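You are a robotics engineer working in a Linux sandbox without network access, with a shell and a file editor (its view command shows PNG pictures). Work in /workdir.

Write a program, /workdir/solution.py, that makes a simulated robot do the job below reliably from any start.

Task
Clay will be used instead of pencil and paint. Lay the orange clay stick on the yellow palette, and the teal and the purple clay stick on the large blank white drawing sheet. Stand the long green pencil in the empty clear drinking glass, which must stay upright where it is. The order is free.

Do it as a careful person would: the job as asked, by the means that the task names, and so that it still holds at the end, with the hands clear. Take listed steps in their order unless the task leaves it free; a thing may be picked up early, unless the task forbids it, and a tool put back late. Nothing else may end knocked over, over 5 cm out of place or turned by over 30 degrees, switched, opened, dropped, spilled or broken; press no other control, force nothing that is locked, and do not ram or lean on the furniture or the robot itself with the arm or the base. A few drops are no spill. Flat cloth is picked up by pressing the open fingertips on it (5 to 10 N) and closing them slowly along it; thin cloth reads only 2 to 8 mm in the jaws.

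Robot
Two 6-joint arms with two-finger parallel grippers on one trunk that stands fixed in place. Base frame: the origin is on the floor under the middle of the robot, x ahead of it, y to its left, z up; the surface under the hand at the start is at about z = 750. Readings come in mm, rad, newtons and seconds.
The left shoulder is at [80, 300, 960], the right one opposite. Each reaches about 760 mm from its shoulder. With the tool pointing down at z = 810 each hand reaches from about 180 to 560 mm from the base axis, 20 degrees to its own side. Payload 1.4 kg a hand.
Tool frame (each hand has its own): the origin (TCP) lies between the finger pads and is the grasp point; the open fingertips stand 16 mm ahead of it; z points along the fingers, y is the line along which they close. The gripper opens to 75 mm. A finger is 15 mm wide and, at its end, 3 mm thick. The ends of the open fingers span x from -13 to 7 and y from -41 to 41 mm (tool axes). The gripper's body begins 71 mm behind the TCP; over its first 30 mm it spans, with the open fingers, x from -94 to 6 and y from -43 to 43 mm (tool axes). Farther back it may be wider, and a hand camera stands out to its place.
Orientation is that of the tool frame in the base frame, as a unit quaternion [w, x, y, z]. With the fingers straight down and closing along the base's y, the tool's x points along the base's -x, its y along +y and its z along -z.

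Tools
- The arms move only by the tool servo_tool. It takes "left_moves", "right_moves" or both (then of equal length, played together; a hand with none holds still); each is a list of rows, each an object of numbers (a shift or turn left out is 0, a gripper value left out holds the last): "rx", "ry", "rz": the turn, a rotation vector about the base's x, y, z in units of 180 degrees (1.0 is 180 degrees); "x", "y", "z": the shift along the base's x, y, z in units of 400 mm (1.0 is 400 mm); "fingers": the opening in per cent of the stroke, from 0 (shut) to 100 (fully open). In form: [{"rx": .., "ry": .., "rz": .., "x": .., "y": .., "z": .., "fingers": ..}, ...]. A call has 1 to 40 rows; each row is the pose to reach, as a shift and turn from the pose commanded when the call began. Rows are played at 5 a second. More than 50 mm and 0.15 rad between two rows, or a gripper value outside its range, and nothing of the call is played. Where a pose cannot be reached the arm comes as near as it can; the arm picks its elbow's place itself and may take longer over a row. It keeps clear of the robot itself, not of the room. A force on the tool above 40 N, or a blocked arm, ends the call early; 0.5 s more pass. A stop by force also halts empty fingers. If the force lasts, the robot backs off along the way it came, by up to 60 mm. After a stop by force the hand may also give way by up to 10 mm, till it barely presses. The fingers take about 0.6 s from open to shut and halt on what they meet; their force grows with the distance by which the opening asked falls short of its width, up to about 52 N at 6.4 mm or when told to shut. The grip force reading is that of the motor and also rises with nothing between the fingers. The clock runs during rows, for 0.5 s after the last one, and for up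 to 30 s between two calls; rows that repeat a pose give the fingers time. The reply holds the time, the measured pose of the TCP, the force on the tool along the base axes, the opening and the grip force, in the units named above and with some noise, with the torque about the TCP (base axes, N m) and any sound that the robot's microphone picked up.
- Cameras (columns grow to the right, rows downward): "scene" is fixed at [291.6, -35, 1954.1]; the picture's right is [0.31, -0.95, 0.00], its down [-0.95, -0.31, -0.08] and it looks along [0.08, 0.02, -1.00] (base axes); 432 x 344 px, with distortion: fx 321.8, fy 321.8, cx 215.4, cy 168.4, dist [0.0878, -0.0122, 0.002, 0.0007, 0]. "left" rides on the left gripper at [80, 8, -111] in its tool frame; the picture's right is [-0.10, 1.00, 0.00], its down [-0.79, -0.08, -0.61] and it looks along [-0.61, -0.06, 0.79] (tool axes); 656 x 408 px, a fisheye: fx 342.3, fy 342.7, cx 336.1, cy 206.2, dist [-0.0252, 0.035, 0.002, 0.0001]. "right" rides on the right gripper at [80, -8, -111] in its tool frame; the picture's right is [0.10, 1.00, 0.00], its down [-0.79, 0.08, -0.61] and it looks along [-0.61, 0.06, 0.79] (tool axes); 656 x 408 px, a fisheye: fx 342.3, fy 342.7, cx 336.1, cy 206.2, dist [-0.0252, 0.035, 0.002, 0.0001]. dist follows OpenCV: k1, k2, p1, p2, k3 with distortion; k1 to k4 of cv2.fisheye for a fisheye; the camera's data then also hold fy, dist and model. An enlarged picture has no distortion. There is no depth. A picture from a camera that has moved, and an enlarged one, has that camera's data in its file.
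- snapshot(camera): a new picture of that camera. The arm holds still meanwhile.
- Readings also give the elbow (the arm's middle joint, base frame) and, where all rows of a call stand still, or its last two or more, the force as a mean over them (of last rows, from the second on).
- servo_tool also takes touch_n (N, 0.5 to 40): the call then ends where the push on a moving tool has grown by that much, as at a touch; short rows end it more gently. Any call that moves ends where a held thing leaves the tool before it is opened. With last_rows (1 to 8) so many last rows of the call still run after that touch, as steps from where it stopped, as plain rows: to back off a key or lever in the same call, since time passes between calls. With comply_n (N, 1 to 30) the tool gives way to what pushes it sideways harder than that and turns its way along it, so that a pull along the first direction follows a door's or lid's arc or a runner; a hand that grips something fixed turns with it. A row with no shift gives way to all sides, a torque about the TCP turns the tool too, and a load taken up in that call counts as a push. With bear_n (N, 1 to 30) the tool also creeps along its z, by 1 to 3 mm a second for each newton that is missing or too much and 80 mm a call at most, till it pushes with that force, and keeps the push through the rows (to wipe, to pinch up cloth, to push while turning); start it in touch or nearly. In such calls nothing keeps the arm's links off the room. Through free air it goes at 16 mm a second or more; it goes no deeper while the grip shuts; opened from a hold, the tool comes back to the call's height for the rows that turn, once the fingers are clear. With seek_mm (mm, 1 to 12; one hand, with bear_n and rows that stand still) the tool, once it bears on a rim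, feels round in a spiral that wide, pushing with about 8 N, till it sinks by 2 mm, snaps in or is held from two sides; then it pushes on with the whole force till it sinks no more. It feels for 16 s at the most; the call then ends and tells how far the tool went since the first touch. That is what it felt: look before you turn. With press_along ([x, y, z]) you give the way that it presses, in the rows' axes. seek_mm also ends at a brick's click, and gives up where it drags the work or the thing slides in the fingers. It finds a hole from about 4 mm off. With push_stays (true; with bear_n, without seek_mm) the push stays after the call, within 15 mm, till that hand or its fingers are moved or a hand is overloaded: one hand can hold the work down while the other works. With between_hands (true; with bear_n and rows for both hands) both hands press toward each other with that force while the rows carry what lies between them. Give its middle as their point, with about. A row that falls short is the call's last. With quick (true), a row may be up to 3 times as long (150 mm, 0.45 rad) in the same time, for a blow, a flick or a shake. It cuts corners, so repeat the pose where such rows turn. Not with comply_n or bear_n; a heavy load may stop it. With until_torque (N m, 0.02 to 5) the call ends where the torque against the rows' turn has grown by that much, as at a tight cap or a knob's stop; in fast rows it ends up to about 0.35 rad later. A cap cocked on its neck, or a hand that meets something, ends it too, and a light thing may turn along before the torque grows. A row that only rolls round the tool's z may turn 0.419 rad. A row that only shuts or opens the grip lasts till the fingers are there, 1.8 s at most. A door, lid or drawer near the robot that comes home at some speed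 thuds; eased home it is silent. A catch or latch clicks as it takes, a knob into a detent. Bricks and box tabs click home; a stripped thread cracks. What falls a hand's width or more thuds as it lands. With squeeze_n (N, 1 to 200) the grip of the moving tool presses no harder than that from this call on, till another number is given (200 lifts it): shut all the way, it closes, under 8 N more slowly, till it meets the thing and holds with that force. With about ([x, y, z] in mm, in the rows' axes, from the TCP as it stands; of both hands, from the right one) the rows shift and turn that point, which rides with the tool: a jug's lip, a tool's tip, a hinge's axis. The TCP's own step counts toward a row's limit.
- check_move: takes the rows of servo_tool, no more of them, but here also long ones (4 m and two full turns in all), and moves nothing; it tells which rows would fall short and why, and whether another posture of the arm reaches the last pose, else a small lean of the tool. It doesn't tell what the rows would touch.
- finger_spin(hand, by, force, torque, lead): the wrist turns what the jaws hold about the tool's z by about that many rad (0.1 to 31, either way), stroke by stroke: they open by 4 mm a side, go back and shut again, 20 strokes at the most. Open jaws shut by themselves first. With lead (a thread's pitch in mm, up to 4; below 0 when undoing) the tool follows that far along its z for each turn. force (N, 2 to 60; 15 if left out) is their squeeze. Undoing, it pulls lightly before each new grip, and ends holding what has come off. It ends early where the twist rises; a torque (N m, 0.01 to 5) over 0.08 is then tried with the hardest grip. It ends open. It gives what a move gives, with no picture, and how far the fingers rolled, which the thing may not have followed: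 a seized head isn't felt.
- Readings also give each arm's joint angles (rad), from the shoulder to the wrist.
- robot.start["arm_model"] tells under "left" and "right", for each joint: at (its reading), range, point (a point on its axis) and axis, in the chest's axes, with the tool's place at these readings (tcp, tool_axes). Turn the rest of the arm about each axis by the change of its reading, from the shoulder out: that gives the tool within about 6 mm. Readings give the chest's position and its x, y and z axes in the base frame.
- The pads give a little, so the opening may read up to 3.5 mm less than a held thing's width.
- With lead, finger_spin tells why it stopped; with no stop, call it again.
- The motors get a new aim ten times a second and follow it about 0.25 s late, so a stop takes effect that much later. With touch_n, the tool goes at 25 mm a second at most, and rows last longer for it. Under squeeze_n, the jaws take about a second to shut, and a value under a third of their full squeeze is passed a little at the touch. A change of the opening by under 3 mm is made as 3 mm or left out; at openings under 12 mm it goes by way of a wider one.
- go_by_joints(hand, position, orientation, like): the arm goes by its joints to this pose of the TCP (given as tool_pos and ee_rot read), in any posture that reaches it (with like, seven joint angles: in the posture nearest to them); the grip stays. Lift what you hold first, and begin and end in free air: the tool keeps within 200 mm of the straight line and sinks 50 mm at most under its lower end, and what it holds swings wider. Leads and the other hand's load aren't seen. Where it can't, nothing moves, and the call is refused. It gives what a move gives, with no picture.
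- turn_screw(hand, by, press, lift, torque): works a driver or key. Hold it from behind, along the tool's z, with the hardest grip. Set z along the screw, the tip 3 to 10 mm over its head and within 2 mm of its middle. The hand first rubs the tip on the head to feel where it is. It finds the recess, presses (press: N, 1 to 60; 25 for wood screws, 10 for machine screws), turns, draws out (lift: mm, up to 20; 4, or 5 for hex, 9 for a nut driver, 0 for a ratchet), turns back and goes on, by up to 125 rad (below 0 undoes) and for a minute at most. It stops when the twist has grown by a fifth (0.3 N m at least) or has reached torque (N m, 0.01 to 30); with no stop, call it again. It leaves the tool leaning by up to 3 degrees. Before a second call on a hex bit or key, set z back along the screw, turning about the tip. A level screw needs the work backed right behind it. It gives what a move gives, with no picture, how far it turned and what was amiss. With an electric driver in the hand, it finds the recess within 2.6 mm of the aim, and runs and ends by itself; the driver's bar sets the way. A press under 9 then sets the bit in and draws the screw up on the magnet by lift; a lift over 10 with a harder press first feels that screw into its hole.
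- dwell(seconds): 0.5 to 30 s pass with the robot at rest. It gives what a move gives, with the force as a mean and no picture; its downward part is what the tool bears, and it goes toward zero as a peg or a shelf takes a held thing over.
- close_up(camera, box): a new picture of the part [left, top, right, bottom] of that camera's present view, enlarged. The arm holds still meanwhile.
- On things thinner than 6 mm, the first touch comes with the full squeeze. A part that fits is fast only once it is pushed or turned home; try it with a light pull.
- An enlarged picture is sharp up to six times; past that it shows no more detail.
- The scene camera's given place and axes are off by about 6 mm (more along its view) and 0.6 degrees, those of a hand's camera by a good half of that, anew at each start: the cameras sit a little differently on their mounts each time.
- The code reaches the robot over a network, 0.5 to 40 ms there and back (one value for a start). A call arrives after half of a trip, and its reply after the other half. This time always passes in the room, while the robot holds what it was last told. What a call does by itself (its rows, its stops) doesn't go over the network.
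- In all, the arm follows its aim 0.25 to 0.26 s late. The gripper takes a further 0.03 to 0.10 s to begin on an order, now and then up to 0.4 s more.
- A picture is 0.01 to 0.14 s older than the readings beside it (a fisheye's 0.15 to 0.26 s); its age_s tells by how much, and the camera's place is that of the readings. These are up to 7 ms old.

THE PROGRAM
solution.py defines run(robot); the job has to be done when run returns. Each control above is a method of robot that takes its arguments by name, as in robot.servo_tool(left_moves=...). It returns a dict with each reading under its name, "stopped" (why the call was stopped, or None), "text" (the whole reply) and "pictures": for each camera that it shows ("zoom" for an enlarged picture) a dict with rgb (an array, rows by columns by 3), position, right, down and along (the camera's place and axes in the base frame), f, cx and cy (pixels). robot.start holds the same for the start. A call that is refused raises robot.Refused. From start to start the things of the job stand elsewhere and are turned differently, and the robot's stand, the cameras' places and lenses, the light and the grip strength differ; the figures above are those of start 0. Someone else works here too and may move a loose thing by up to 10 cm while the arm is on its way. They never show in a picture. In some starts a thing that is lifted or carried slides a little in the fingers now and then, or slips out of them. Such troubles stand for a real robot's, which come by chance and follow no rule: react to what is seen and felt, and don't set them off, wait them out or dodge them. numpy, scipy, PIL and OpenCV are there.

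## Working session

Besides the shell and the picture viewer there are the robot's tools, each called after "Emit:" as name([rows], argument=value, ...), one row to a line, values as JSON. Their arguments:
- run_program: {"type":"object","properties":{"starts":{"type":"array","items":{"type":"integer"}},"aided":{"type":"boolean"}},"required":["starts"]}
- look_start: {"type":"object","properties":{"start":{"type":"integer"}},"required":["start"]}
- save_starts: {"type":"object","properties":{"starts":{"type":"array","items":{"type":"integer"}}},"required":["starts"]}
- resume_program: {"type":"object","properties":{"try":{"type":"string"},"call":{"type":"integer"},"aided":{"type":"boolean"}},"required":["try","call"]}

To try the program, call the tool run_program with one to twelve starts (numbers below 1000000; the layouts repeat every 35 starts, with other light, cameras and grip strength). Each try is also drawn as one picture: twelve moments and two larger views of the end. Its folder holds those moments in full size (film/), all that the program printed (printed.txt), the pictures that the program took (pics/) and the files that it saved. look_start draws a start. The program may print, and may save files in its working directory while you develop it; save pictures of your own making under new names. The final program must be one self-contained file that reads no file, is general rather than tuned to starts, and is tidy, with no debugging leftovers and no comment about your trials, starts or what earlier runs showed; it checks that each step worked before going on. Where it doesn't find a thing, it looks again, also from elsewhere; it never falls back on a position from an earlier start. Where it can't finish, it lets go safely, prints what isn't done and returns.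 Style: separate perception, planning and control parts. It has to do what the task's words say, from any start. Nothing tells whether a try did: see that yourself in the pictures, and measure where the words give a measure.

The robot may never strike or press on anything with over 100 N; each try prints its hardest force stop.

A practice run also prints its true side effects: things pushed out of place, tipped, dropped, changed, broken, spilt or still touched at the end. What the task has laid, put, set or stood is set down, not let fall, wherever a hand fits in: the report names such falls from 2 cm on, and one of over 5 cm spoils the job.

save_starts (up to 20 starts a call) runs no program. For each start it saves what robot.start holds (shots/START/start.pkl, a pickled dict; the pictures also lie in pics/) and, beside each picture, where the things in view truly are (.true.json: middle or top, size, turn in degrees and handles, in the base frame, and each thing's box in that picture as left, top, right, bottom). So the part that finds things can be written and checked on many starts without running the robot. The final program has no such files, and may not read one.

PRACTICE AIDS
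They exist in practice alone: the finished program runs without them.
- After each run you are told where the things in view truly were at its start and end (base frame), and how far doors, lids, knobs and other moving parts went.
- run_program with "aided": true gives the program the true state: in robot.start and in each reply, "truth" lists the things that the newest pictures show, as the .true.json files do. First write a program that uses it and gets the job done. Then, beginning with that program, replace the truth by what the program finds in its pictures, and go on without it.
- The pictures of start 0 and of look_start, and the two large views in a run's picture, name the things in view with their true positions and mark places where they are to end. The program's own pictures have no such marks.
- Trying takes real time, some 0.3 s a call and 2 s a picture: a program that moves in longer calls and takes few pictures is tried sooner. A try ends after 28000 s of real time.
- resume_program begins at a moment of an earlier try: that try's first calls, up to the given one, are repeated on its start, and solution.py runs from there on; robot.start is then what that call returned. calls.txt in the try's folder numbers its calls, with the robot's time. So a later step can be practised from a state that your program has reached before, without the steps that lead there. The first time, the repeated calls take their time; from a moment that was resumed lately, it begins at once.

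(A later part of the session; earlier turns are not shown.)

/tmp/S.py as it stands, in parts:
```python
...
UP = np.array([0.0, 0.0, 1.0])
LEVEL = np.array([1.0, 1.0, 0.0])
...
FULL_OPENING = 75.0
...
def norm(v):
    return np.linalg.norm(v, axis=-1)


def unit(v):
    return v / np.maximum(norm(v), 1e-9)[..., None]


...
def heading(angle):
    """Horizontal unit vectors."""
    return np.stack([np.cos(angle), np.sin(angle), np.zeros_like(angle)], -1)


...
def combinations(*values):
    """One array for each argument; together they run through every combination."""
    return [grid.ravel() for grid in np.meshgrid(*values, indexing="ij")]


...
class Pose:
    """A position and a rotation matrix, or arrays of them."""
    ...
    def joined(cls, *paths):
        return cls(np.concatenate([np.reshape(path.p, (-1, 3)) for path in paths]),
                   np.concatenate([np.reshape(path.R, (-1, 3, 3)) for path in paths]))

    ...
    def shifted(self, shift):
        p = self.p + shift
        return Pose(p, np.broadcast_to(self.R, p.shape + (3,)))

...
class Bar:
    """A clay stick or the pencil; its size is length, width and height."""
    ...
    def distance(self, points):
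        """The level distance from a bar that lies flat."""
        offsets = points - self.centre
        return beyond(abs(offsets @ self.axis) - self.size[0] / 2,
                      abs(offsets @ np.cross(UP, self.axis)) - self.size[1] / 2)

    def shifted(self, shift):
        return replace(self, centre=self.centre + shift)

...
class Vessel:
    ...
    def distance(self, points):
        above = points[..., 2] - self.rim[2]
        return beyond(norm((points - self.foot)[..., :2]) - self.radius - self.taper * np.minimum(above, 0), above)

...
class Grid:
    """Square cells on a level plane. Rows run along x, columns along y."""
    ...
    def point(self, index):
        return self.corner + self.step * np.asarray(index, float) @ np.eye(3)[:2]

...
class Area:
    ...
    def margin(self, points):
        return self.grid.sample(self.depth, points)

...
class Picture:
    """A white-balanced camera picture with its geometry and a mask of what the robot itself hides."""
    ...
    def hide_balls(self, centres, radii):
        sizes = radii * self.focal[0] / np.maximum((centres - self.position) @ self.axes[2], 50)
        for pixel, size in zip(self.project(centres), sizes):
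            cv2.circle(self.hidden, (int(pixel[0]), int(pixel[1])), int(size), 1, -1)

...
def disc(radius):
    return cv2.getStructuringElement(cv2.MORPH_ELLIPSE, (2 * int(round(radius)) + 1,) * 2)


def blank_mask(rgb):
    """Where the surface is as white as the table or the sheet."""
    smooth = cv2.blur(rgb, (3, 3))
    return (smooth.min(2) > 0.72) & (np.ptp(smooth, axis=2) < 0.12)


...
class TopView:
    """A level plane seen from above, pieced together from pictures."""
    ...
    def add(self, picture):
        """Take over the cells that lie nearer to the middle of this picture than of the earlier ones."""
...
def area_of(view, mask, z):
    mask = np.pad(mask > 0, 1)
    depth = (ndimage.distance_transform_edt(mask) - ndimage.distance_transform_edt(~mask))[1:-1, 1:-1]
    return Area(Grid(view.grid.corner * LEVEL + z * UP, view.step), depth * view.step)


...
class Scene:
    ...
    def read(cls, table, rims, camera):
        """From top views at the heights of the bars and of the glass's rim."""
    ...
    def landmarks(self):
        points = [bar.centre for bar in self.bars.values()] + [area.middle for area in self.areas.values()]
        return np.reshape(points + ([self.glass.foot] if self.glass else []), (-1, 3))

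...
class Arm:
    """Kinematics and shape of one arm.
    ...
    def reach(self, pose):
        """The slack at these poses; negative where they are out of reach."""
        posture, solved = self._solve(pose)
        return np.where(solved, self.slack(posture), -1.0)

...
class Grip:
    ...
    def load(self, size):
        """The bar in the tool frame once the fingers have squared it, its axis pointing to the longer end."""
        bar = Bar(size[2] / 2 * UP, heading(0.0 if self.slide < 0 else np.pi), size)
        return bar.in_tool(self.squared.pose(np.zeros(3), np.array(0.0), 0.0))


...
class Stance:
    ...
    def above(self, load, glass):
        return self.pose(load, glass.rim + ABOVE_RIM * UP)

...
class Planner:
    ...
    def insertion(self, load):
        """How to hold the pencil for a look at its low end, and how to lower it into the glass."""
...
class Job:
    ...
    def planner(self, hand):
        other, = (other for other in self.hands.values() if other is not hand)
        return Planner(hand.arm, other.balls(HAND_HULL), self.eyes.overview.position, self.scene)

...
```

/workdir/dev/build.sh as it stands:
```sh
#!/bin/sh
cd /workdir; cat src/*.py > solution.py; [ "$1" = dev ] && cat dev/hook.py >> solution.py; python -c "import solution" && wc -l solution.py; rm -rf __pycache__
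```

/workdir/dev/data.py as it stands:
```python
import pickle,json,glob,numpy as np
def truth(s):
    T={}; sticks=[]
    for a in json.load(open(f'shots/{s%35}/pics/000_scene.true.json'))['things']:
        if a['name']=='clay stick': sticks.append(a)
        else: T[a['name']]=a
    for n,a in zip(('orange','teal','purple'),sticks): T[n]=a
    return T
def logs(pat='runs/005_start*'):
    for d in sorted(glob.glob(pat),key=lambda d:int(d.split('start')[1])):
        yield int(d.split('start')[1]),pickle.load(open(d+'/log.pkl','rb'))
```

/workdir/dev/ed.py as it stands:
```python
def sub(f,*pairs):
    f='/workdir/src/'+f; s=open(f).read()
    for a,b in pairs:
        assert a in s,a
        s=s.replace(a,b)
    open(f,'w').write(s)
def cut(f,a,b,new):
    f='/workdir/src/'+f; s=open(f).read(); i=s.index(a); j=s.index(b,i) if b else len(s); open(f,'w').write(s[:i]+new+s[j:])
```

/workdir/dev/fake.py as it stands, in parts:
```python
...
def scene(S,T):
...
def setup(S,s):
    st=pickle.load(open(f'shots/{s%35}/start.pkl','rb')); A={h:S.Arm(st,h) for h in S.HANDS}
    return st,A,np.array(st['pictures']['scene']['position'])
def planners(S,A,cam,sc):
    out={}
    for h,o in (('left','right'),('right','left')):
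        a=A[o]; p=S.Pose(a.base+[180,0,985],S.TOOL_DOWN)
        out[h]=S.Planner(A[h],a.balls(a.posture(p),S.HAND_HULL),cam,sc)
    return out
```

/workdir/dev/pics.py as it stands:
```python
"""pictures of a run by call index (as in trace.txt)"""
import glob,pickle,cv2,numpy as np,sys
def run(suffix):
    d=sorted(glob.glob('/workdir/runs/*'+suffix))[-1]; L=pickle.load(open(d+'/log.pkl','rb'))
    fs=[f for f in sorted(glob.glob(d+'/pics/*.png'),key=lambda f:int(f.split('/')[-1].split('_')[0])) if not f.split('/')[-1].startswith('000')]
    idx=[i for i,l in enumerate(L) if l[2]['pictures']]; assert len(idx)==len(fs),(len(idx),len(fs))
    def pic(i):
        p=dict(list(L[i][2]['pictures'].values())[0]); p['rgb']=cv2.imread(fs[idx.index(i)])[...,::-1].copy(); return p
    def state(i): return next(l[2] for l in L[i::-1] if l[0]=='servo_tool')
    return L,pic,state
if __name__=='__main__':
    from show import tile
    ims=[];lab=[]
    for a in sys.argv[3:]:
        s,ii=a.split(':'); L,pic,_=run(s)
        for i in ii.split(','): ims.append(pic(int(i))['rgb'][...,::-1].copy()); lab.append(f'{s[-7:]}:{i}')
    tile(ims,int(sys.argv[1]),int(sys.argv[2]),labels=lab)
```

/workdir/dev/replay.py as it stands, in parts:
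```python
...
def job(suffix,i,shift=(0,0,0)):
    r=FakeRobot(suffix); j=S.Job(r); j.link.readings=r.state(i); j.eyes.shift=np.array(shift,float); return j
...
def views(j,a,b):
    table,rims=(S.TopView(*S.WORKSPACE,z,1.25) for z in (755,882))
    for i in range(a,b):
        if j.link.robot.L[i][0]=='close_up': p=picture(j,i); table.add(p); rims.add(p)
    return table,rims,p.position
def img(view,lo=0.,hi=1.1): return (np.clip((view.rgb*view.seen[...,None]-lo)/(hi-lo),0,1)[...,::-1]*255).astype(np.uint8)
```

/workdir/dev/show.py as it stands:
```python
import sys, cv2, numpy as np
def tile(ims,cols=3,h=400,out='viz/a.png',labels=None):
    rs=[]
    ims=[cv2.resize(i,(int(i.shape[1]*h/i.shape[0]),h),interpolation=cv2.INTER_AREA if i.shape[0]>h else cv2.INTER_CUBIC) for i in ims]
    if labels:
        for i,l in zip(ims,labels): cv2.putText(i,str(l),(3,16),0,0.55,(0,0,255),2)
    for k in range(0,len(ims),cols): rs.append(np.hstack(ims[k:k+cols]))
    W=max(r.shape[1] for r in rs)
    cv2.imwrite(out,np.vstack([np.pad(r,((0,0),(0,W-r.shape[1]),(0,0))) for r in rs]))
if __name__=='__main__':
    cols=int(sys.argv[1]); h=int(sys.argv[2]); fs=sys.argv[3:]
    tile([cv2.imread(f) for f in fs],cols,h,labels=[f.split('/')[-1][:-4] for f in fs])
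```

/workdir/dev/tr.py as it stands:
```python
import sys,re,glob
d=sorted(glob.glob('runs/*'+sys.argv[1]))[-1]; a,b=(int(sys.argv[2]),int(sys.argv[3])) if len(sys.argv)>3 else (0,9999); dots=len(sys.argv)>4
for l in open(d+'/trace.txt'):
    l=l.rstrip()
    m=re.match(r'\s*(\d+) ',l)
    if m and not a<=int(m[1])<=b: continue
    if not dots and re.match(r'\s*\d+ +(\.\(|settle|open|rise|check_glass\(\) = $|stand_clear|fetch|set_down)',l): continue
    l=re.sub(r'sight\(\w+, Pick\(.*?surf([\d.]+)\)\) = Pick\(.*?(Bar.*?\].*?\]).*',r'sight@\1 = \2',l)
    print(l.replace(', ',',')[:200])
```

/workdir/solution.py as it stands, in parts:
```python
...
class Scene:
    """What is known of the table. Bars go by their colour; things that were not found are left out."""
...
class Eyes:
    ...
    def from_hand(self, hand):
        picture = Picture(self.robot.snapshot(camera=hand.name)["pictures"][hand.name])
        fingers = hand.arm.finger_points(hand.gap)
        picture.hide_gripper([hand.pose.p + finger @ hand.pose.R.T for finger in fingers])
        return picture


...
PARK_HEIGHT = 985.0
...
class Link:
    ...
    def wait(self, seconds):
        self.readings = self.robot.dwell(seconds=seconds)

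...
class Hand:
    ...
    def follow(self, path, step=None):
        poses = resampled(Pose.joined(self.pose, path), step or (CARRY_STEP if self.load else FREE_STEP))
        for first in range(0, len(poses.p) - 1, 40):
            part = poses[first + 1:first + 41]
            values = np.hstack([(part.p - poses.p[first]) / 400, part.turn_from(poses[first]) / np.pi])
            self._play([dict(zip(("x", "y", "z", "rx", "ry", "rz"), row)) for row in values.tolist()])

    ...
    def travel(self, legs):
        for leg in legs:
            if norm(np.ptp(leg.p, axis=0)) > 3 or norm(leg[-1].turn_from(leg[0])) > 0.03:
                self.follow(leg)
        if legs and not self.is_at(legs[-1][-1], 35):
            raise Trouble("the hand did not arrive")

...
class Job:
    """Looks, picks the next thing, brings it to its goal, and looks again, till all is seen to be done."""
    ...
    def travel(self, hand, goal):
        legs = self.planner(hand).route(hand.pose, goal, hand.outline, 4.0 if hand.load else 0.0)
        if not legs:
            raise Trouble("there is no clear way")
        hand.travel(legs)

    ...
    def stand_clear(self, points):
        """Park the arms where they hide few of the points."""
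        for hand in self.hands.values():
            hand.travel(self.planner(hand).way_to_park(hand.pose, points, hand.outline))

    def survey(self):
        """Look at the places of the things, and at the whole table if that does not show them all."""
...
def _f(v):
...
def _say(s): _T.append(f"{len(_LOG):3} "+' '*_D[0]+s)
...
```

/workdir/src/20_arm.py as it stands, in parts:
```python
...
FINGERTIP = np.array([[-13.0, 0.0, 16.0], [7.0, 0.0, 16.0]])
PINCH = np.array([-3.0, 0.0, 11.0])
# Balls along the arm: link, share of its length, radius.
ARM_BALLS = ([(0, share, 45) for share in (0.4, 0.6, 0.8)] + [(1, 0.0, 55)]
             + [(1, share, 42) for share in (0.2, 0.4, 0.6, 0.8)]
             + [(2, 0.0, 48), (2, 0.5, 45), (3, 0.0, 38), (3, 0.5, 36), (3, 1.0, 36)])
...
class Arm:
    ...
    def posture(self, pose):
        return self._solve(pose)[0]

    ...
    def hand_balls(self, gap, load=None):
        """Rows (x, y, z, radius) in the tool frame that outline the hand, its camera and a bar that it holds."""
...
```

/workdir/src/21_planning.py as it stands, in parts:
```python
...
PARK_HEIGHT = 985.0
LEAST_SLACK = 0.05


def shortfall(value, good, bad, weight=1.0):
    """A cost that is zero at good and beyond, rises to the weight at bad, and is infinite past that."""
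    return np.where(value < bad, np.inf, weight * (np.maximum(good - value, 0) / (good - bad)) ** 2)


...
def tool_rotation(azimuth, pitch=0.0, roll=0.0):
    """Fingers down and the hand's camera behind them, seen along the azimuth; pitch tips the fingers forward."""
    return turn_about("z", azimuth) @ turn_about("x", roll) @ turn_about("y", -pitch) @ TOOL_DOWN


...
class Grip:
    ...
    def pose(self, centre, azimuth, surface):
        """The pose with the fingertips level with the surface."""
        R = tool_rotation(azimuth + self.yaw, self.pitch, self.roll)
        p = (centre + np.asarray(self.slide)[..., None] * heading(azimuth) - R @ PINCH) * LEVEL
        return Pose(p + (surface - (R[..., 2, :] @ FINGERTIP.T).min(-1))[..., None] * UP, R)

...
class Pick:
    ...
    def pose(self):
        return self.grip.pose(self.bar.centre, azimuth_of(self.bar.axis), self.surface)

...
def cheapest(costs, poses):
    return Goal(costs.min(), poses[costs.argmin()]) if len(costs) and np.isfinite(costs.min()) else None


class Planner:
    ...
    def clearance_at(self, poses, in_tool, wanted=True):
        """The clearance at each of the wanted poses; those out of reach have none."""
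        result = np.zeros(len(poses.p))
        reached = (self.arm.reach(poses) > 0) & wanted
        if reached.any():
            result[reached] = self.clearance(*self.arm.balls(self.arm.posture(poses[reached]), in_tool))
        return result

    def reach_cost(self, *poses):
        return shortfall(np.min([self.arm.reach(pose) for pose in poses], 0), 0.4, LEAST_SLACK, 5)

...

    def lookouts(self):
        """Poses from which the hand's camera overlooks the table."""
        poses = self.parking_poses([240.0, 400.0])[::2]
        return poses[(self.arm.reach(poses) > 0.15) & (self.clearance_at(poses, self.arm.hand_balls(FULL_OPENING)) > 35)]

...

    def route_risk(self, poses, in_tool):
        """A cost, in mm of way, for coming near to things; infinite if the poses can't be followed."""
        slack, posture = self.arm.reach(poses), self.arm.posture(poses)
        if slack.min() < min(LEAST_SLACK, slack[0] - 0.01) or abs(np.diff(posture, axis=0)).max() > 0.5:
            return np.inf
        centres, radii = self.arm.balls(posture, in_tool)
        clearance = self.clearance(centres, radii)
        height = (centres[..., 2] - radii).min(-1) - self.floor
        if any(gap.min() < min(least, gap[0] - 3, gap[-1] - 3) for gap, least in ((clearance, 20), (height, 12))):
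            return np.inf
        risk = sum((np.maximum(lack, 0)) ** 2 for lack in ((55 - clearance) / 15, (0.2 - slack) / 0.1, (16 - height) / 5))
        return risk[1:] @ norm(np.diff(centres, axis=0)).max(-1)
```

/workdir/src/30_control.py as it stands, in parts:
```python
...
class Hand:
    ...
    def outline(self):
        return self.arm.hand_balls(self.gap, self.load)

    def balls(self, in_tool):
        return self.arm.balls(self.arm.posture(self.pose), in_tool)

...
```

View /workdir/viz/a.png

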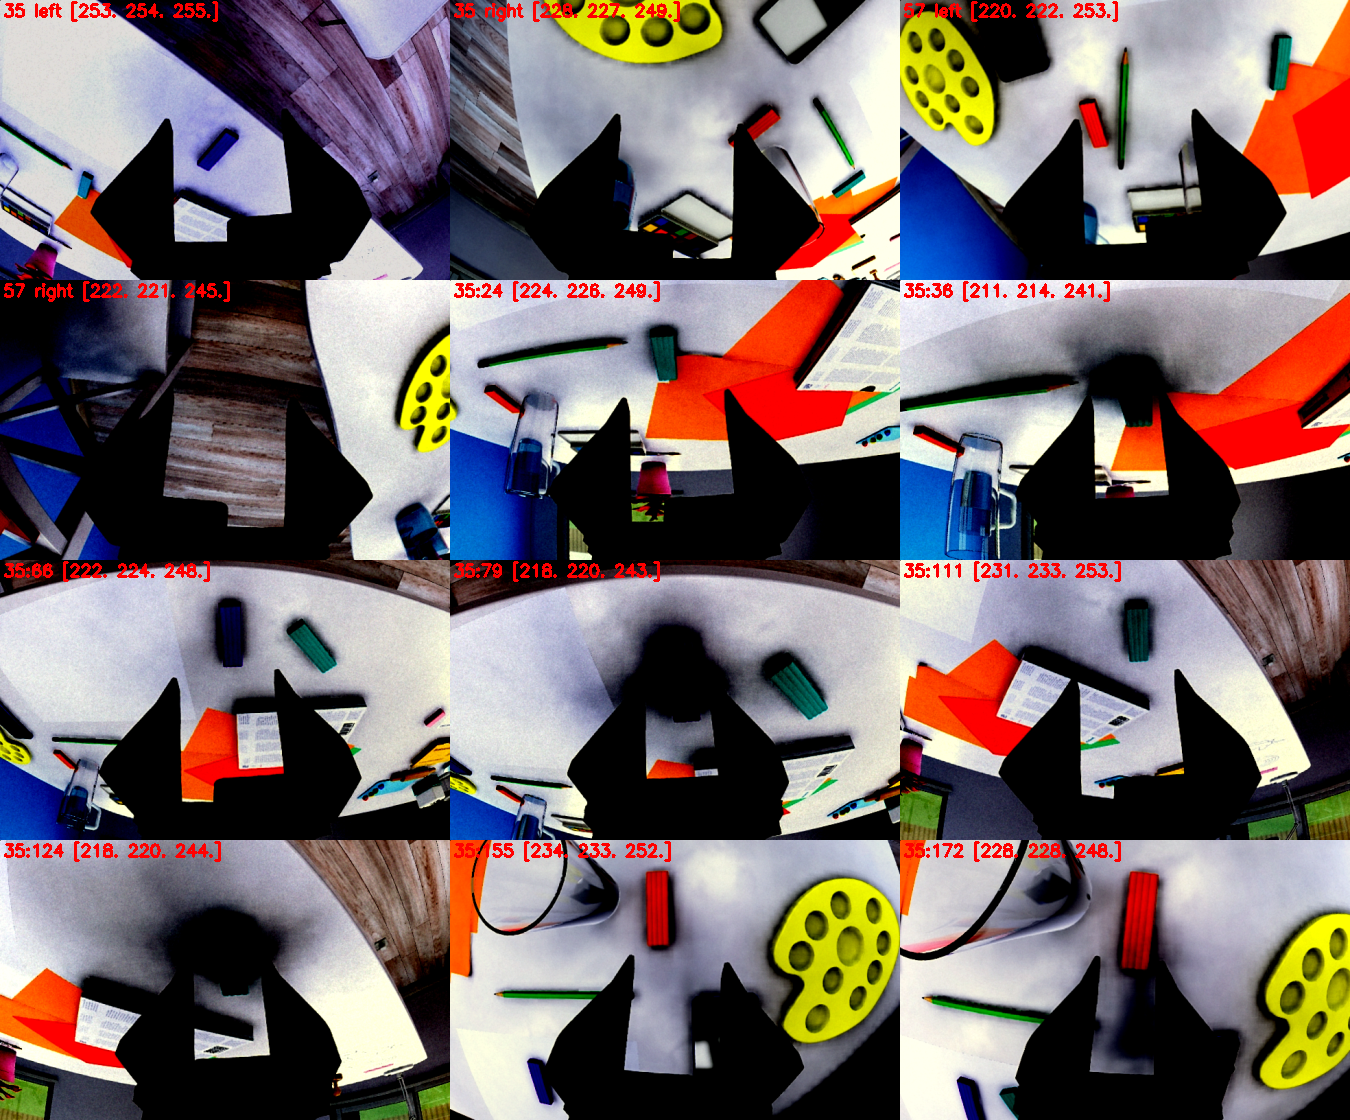

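```bash
cd /workdir && python - <<'E'
import sys; sys.path.insert(0,'dev')
from ed import *
cut('21_planning.py','    def lookouts(','    def route_risk(','''    def lookout(self, point, distance, earlier=()):
        """A pose from which the hand's camera shows that point beyond the fingertips, unlike the earlier poses."""
        R = tool_rotation(*combinations(np.radians(np.arange(0, 360, 15)), *[np.radians(np.arange(-20, 51, 10))] * 2))
        rays = R @ CLEAR_RAY
        poses = Pose(point - distance * rays - R @ HAND_CAMERA, R)
        costs = (self.reach_cost(poses) / 2 + shortfall(-rays[:, 2], 1.0, 0.7, 6) + (R[:, 2, 1] / 0.3) ** 2
                 + sum(4 * (R[:, :, 1] @ pose.R[:, 1]) ** 2 for pose in earlier))
        clearance = self.clearance_at(poses, self.arm.hand_balls(FULL_OPENING), np.isfinite(costs))
        return cheapest(costs + shortfall(clearance, 70, 30, 4), poses)

    def plain_routes(self, start, goal):
        """Routes of three legs: up, across and down."""
        first, last = self.arm.posture(start), self.arm.posture(goal)
        swept = self.arm.pose(first + (last - first) * SHARES)
        way = goal.p - start.p
        inward = unit((self.arm.base - (start.p + goal.p) / 2) * LEVEL)
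        sideways = np.cross(UP, unit(way * LEVEL))
        bulges = [np.zeros(3)] + [size * sideways for size in (60, -60, 130, -130)] + [90 * inward, 180 * inward]
        heights = [0.0] + [z for z in (830, 880, 940, 1000, 1060, 1120) if z > min(start.p[2], goal.p[2]) + 15]
        for line, bulge, height in product((start.p + way * SHARES, swept.p), bulges, heights):
            up, down = (max(height - end.p[2], 0) * UP for end in (start, goal))
            across = line + up + (down - up) * SHARES + np.sin(np.pi * SHARES) * bulge
            yield [start.shifted(up * SHARES[::4]), Pose(across, swept.R), goal.shifted(down * SHARES[::-4])]

    def bent_routes(self, start, goal):
        """Routes on which each joint swings out in its own way."""
        first, last = self.arm.posture(start), self.arm.posture(goal)
        waves = np.sin(np.pi * SHARES * [1, 2]) * [0.35, 0.12]
        for sizes in np.random.default_rng(0).normal(size=(1500, 2, len(first))):
            yield [self.arm.pose(first + (last - first) * SHARES + waves @ sizes)]

    def route(self, start, goal, in_tool, lift_cost=0.0):
        """Legs of poses that lead clear of everything, or None."""
        for routes in (self.plain_routes, self.bent_routes):
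            options, best = [], (np.inf, None)
            for legs in routes(start, goal):
                path = Pose.joined(*legs)
                lift = path.p[:, 2].max() - max(start.p[2], goal.p[2])
                options.append((norm(np.diff(path.p, axis=0)).sum() + lift_cost * lift, path, legs))
            for cost, path, legs in sorted(options, key=lambda option: option[0]):
                if cost < best[0]:
                    best = min(best, (cost + self.route_risk(path, in_tool), legs), key=lambda option: option[0])
            if best[1]:
                return best[1]
        return None

''')
sub('21_planning.py',("LEAST_SLACK = 0.05\n","LEAST_SLACK = 0.05\nSHARES = np.linspace(0, 1, 25)[:, None]\n"))
sub('20_arm.py',("PINCH = np.array([-3.0, 0.0, 11.0])\n","PINCH = np.array([-3.0, 0.0, 11.0])\n# The hand's camera, and the middle of the part of its view that the fingers leave free.\nHAND_CAMERA, CLEAR_RAY = np.array([80.0, 0.0, -111.0]), np.array([-0.36, 0.0, 0.933])\n"))
E
dev/build.sh dev; python dev/tr.py 008_start37 | grep -n -B12 -m1 "no clear way" | cut -c1-220; cat dev/lib.py
```

```text
1667 solution.py
66-155  travel(right,P[504.3,-2.6,848.2]tilt14)
67-156  sight@750.0 = Bar[552.8,-54.8,753.7][-0.62,0.78,0.0]
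68-157  check_glass() =
69-161  sight@750.2 = Bar[553.0,-58.1,754.1][-0.62,0.79,0.0]
70-162  touch_down(P[514.3,-11.1,768.8]tilt14,4.5)
71-169   = 2.9
72-169  sight@753.5 = Bar[552.6,-59.4,757.3][-0.62,0.79,0.0]
73-170  recalibrate([-5.7,-3.0,3.8]) =
74-170  grip(Bar[56.9,0.0,27.3][0.98,0.0,0.21]) =  gap 6.1 F 22.6
75-174 stand_pencil(right)
76-174  check_glass() =
77-175  travel(right,P[512.6,-164.8,1083.8]tilt78)
78:175   !! there is no clear way
import glob,types,sys
def load(patch=None):
    src=''.join(open(f).read() for f in sorted(glob.glob('/workdir/src/*.py')))
    for a,b in (patch or []):
        assert a in src,a
        src=src.replace(a,b)
    m=types.ModuleType('S'); sys.modules['S']=m; open('/tmp/S.py','w').write(src); exec(compile(src,'/tmp/S.py','exec'),m.__dict__); return m
```

```bash
cd /workdir && cat > dev/t_route.py <<'E'
import sys,time; sys.path[:0]=['dev']
from replay import *
import fake; from data import truth
j=job('008_start37',174); j.scene=fake.scene(S,truth(2)); h=j.hands['right']
h.load=S.Bar(np.array([56.9,0,27.3]),S.unit(np.array([.98,0,.21])),S.PENCIL_SIZE)
P=j.planner(h); plan=P.insertion(h.load); goal=plan.look.above(h.load,j.scene.glass).shifted(15*S.UP)
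print(goal.p,np.degrees(h.arm.posture(h.pose)).round(),np.degrees(h.arm.posture(goal)).round(),np.degrees(h.arm.limits).round().T, h.arm.reach(h.pose),h.arm.reach(goal))
for name in ('plain_routes','bent_routes'):
    t=time.time(); rs=[P.route_risk(S.Pose.joined(*l),h.outline) for l in getattr(P,name)(h.pose,goal)]; print(name,np.isfinite(rs).sum(),len(rs),np.min(rs),time.time()-t)
t=time.time(); legs=P.route(h.pose,goal,h.outline,4.); print(time.time()-t)
path=S.Pose.joined(*legs); c,r=h.arm.balls(h.arm.posture(path),h.outline)
print(np.c_[path.p,P.clearance(c,r),(c[...,2]-r).min(-1),h.arm.reach(path)*100].round()[::2])
E
python dev/t_route.py
```

```text
[ 507.55475952 -169.44524048 1083.85710148] [ 41. -25.  32. -14. -13. -88.] [  4. -90. 100. -84.  40. -10.] [[-148. -178.  -12. -164.  -88. -118.]
 [ 173.   28.  161.   12.   88.  118.]] 0.25850886288211933 0.6986284508896359
plain_routes 0 98 inf 0.19315791130065918
bent_routes 304 1500 10.694027272169 6.6272499561309814
0.7279350757598877
[[ 516.  -10.  815.   62.  796.   26.]
 [ 517.  -20.  820.   58.  801.   51.]
 [ 513.  -32.  826.   51.  807.   47.]
 [ 510.  -42.  835.   48.  816.   40.]
 [ 512.  -47.  849.   53.  830.   31.]
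 [ 518.  -47.  870.   45.  852.   22.]
 [ 530.  -47.  899.   47.  881.   16.]
 [ 543.  -52.  933.   63.  911.   17.]
 [ 554.  -67.  969.   86.  933.   28.]
 [ 558.  -92. 1002.  102.  938.   52.]
 [ 552. -121. 1031.   93.  926.   86.]
 [ 534. -148. 1056.   54.  913.   78.]
 [ 508. -169. 1084.   44.  926.   70.]]
```

```bash
cd /workdir && cat > dev/cache_views.py <<'E'
"""first-survey top views of all runs -> /tmp/views/N.pkl (plain dicts)"""
import sys,glob,re,os; sys.path[:0]=['/workdir/dev']
from replay import *
from data import *
from kin import pose
os.makedirs('/tmp/views',exist_ok=True)
def dump(n,t,r,cam): pickle.dump(([dict(v.__dict__,grid=None) for v in (t,r)],cam),open(f'/tmp/views/{n}.pkl','wb'))
if '005' in sys.argv:
  for s,L in logs():
    start=L[0][1]; A={h:S.Arm(start,h) for h in S.HANDS}; V,Rm=(S.TopView(*S.WORKSPACE,z,1.25) for z in (755,882))
    for t,r,st in L:
        if t=='tile':
            p=S.Picture(r['pictures']['zoom'])
            for h,a in A.items():
                c,rad=a.balls(a.posture(S.Pose(*pose(st,h))),a.hand_balls(75)); p.hide_balls(c,rad+14)
            p.hidden|=p.outline(np.array(list(S.product((-70,175),(-420,420),(825,893))),float)); V.add(p); Rm.add(p)
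    dump(s,V,Rm,p.position)
for d in sorted(sum([glob.glob(f'/workdir/runs/{p}*') for p in sys.argv[1:] if p!='005'],[])):
    n=int(d.split('start')[1]); suf=d.split('/')[-1]; tr=open(d+'/trace.txt').read()
    m=re.search(r'(\d+) survey\(\)(?:.|\n)*?\n *(\d+)  =  (or|te|pu|gr)',tr)
    if m: j=job(suf,int(m[2])); dump(n,*views(j,int(m[1]),int(m[2])))
E
cat >> dev/replay.py <<'E'
def cached(n,M=S):
    ds,cam=pickle.load(open(f'/tmp/views/{n}.pkl','rb')); out=[]
    for d,z in zip(ds,(755,882)):
        v=M.TopView(*M.WORKSPACE,z,1.25); g=v.grid; v.__dict__.update(d); v.grid=g; out.append(v)
    return (*out,cam)
def cached_starts():
    import glob; return sorted(int(f.split('/')[-1][:-4]) for f in glob.glob('/tmp/views/*.pkl'))
E
python dev/cache_views.py 005 007 008 009; ls /tmp/views; python - <<'E'
import sys; sys.path[:0]=['dev']
from replay import *
from show import tile
from scipy import ndimage
ims=[];ns=cached_starts()
for n in ns:
    t,r,cam=cached(n)
    plain=S.blank_mask(t.rgb)&t.seen&(S.norm(t.slope)<0.012)
    plain=cv2.morphologyEx(plain.astype(np.uint8),cv2.MORPH_OPEN,S.disc(12/t.step))
    a=img(t); a[plain>0]=(a[plain>0]*[0.6,1,0.6]).astype(np.uint8)
    ims.append(np.ascontiguousarray(a[::-1,::-1]))
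tile(ims,4,200,labels=ns)
E
```

```text
1.pkl
10.pkl
12.pkl
13.pkl
18.pkl
2.pkl
21.pkl
22.pkl
24.pkl
29.pkl
3.pkl
31.pkl
34.pkl
35.pkl
37.pkl
45.pkl
5.pkl
56.pkl
57.pkl
69.pkl
7.pkl
```

View /workdir/viz/a.png

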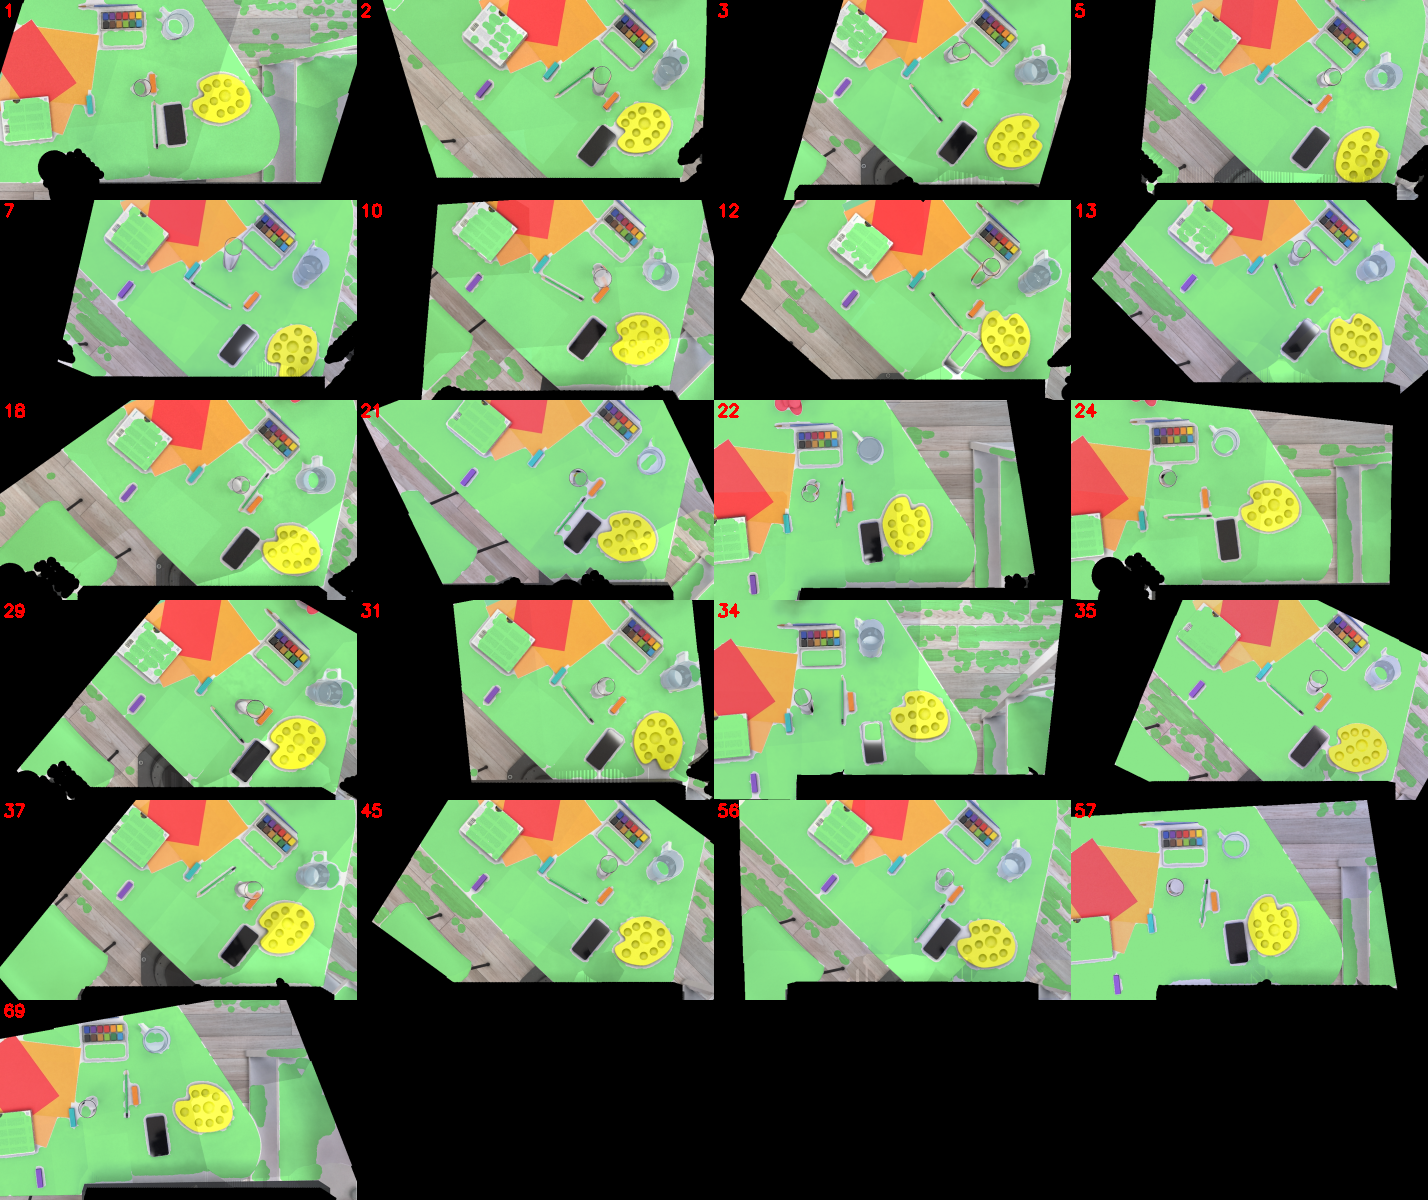

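```bash
cd /workdir && cat > /tmp/a.py <<'E'
import sys; sys.path[:0]=['dev']
from replay import *
from data import truth
import fake
from scipy import ndimage
for n in cached_starts():
    t,r,cam=cached(n); T=truth(n); sc=fake.scene(S,T); among=sc.landmarks()[[0,1,2,3,4,6]].mean(0)
    plain=S.blank_mask(t.rgb)&t.seen&(S.norm(t.slope)<0.012)
    lab,_=ndimage.label(cv2.morphologyEx(plain.astype(np.uint8),cv2.MORPH_OPEN,S.disc(12/t.step)))
    tab=lab==1+np.bincount(lab.ravel())[1:].argmax()
    A=S.area_of(t,tab,750); P=A.grid.point(np.moveaxis(np.indices(t.shape),0,-1)); d=S.norm((P-among)*S.LEVEL)
    D=A.depth*(d<380); m=P[D>=D.max()-8].mean(0); pk=P.reshape(-1,3)[D.argmax()]
    # coverage
    marks=np.where(t.seen,~tab,0.15).astype(np.float32)[::8,::8]; Pp=P[::8,::8]; cov=0
    for a in np.radians(np.arange(0,180,10)):
        k=(S.Bar(np.zeros(3),S.heading(a),S.SHEET_SIZE).distance(S.Grid(np.array([-190.,-190,0]),10).point(np.moveaxis(np.indices((39,39)),0,-1)))<0).astype(np.float32)
        w=np.exp(-cv2.filter2D(np.pad(marks,20,constant_values=1),-1,k/k.sum())[20:-20,20:-20].astype(float)/0.015)*(d[::8,::8]<380)
        cov=cov+cv2.filter2D(w,-1,k,borderType=cv2.BORDER_CONSTANT)
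    c=Pp[cov>0.9*cov.max()].mean(0); sh=sc.areas['sheet']
    print(n,'r%.0f'%D.max(),'margin peak %.0f  mean %.0f  cover %.0f'%(sh.margin(pk),sh.margin(m),sh.margin(c)), 'min in blob %.0f'%sh.margin(Pp[cov>0.9*cov.max()]).min(),(cov>0.9*cov.max()).sum())
E
python /tmp/a.py
```

```text
1 r130 margin peak 49  mean 49  cover 50 min in blob -26 230
2 r131 margin peak 60  mean 97  cover 82 min in blob 7 233
3 r128 margin peak 77  mean 83  cover 78 min in blob -1 270
5 r153 margin peak 78  mean 81  cover 82 min in blob 8 217
7 r137 margin peak 74  mean 93  cover 92 min in blob 12 298
10 r140 margin peak 66  mean 82  cover 94 min in blob 13 295
12 r143 margin peak 80  mean 80  cover 77 min in blob 1 273
13 r151 margin peak 82  mean 86  cover 82 min in blob 8 241
18 r153 margin peak 74  mean 77  cover 74 min in blob 2 212
21 r143 margin peak 81  mean 82  cover 71 min in blob -5 234
22 r128 margin peak 56  mean 58  cover 62 min in blob -15 234
24 r121 margin peak 50  mean 47  cover 49 min in blob -33 245
29 r130 margin peak 104  mean 104  cover 101 min in blob 18 280
31 r133 margin peak 79  mean 80  cover 77 min in blob -3 310
34 r112 margin peak 22  mean 23  cover 60 min in blob -15 242
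35 r136 margin peak 70  mean 94  cover 87 min in blob 12 278
37 r132 margin peak 64  mean 100  cover 88 min in blob 13 243
45 r139 margin peak 51  mean 62  cover 85 min in blob -5 302
56 r141 margin peak 94  mean 94  cover 82 min in blob 7 229
57 r114 margin peak 41  mean 43  cover 46 min in blob -42 263
69 r129 margin peak 30  mean 32  cover 38 min in blob -51 322
```

```bash
cd /workdir && cat > dev/e4.py <<'E'

def _exp(robot):
    j=Job(robot)
    for hand in j.hands.values(): hand.follow(hand.pose.shifted(max(PARK_HEIGHT - hand.pose.p[2], 0) * UP))
    keep=[]; rd=Scene.read
    Scene.read=classmethod(lambda c,t,r,cam:(keep.append(t),rd(t,r,cam))[1])
    j.survey(); t=keep[-1]; among=j.scene.landmarks().mean(0)
    lab,_=ndimage.label(cv2.morphologyEx((blank_mask(t.rgb)&t.seen&(norm(t.slope)<0.012)).astype(np.uint8),cv2.MORPH_OPEN,disc(12/t.step)))
    A=area_of(t,lab==1+np.bincount(lab.ravel())[1:].argmax(),750); P=A.grid.point(np.moveaxis(np.indices(t.shape),0,-1))
    D=A.depth*(norm((P-among)*LEVEL)<380); m=P[D>=D.max()-8].mean(0); _say(f'aim {m}')
    for hand in j.hands.values():
        earlier=[]
        for d in (420,420,300):
            g=j.planner(hand).lookout(m,d,earlier); _say(f'{hand.name} {d} {_f(g)}')
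            if not g: continue
            try: j.travel(hand,g.pose)
            except Trouble: continue
            earlier.append(g.pose); j.link.wait(0.5); j.eyes.from_hand(hand)
        j.stand_clear(m[None])
_run=_exp
E
dev/build.sh dev; cat dev/e4.py >> solution.py; python - <<'E'
import sys; sys.path[:0]=['dev']
import lib,fake,numpy as np
from data import truth
S=lib.load()
for s in (0,1,22,34,5):
    st,A,cam=fake.setup(S,s); sc=fake.scene(S,truth(s)); P=fake.planners(S,A,cam,sc); m=sc.areas['sheet'].middle
    for h in S.HANDS:
        e=[];o=[]
        for d in (420,420,300):
            g=P[h].lookout(m,d,e)
            if g: e.append(g.pose); o.append(f"{g.cost:.1f} {g.pose.p.round()} ray{(g.pose.R@S.CLEAR_RAY).round(2)} y{g.pose.R[:,1].round(1)}")
            else: o.append('-')
        print(s,h[0],' | '.join(o))
E
```

```text
1667 solution.py
0 l 0.8 [ 354.  114. 1034.] ray[ 0.11 -0.14 -0.98] y[ 0.7 -0.7  0.2] | 2.0 [ 326.  183. 1014.] ray[ 0.37 -0.37 -0.86] y[0.7 0.7 0. ] | 3.9 [388.  77. 918.] ray[-0.01 -0.01 -1.  ] y[ 0.7 -0.7  0. ]
0 r 1.0 [ 369.   59. 1034.] ray[ 0.03  0.17 -0.98] y[-0.3 -1.  -0.2] | 2.7 [ 335.   -4. 1010.] ray[ 0.28  0.46 -0.84] y[-1.   0.3 -0.2] | 4.5 [401.  57. 916.] ray[ 0.16  0.07 -0.98] y[0.9 0.5 0.2]
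1 l 2.6 [ 219.  381. 1035.] ray[ 0.17 -0.19 -0.97] y[ 1.  -0.   0.2] | 3.9 [ 219.  331. 1034.] ray[ 0.07  0.16 -0.98] y[-0.5 -0.9 -0.2] | 2.5 [271. 360. 921.] ray[ 0.17  0.1  -0.98] y[-0.5  0.9  0. ]
1 r 14.0 [159. 208. 971.] ray[ 0.47  0.44 -0.77] y[0.5 0.5 0.6] | 18.0 [159. 208. 971.] ray[ 0.47  0.44 -0.77] y[0.5 0.5 0.6] | -
22 l - | - | 0.5 [249. 401. 918.] ray[ 0.02 -0.   -1.  ] y[0.3 1.  0. ]
22 r - | - | -
34 l - | - | 0.5 [249. 401. 918.] ray[ 0.02 -0.   -1.  ] y[0.3 1.  0. ]
34 r - | - | -
5 l 0.8 [ 354.  114. 1034.] ray[ 0.11 -0.14 -0.98] y[ 0.7 -0.7  0.2] | 2.0 [ 326.  183. 1014.] ray[ 0.37 -0.37 -0.86] y[0.7 0.7 0. ] | 3.9 [388.  77. 918.] ray[-0.01 -0.01 -1.  ] y[ 0.7 -0.7  0. ]
5 r 1.0 [ 369.   59. 1034.] ray[ 0.03  0.17 -0.98] y[-0.3 -1.  -0.2] | 2.7 [ 335.   -4. 1010.] ray[ 0.28  0.46 -0.84] y[-1.   0.3 -0.2] | 4.5 [401.  57. 916.] ray[ 0.16  0.07 -0.98] y[0.9 0.5 0.2]
```

```bash
cd /workdir && sed -i 's/for d in (420,420,300)/for d in (420,360,300,250)/' dev/e4.py && dev/build.sh dev && cat dev/e4.py >> solution.py
```

```text
1667 solution.py
```

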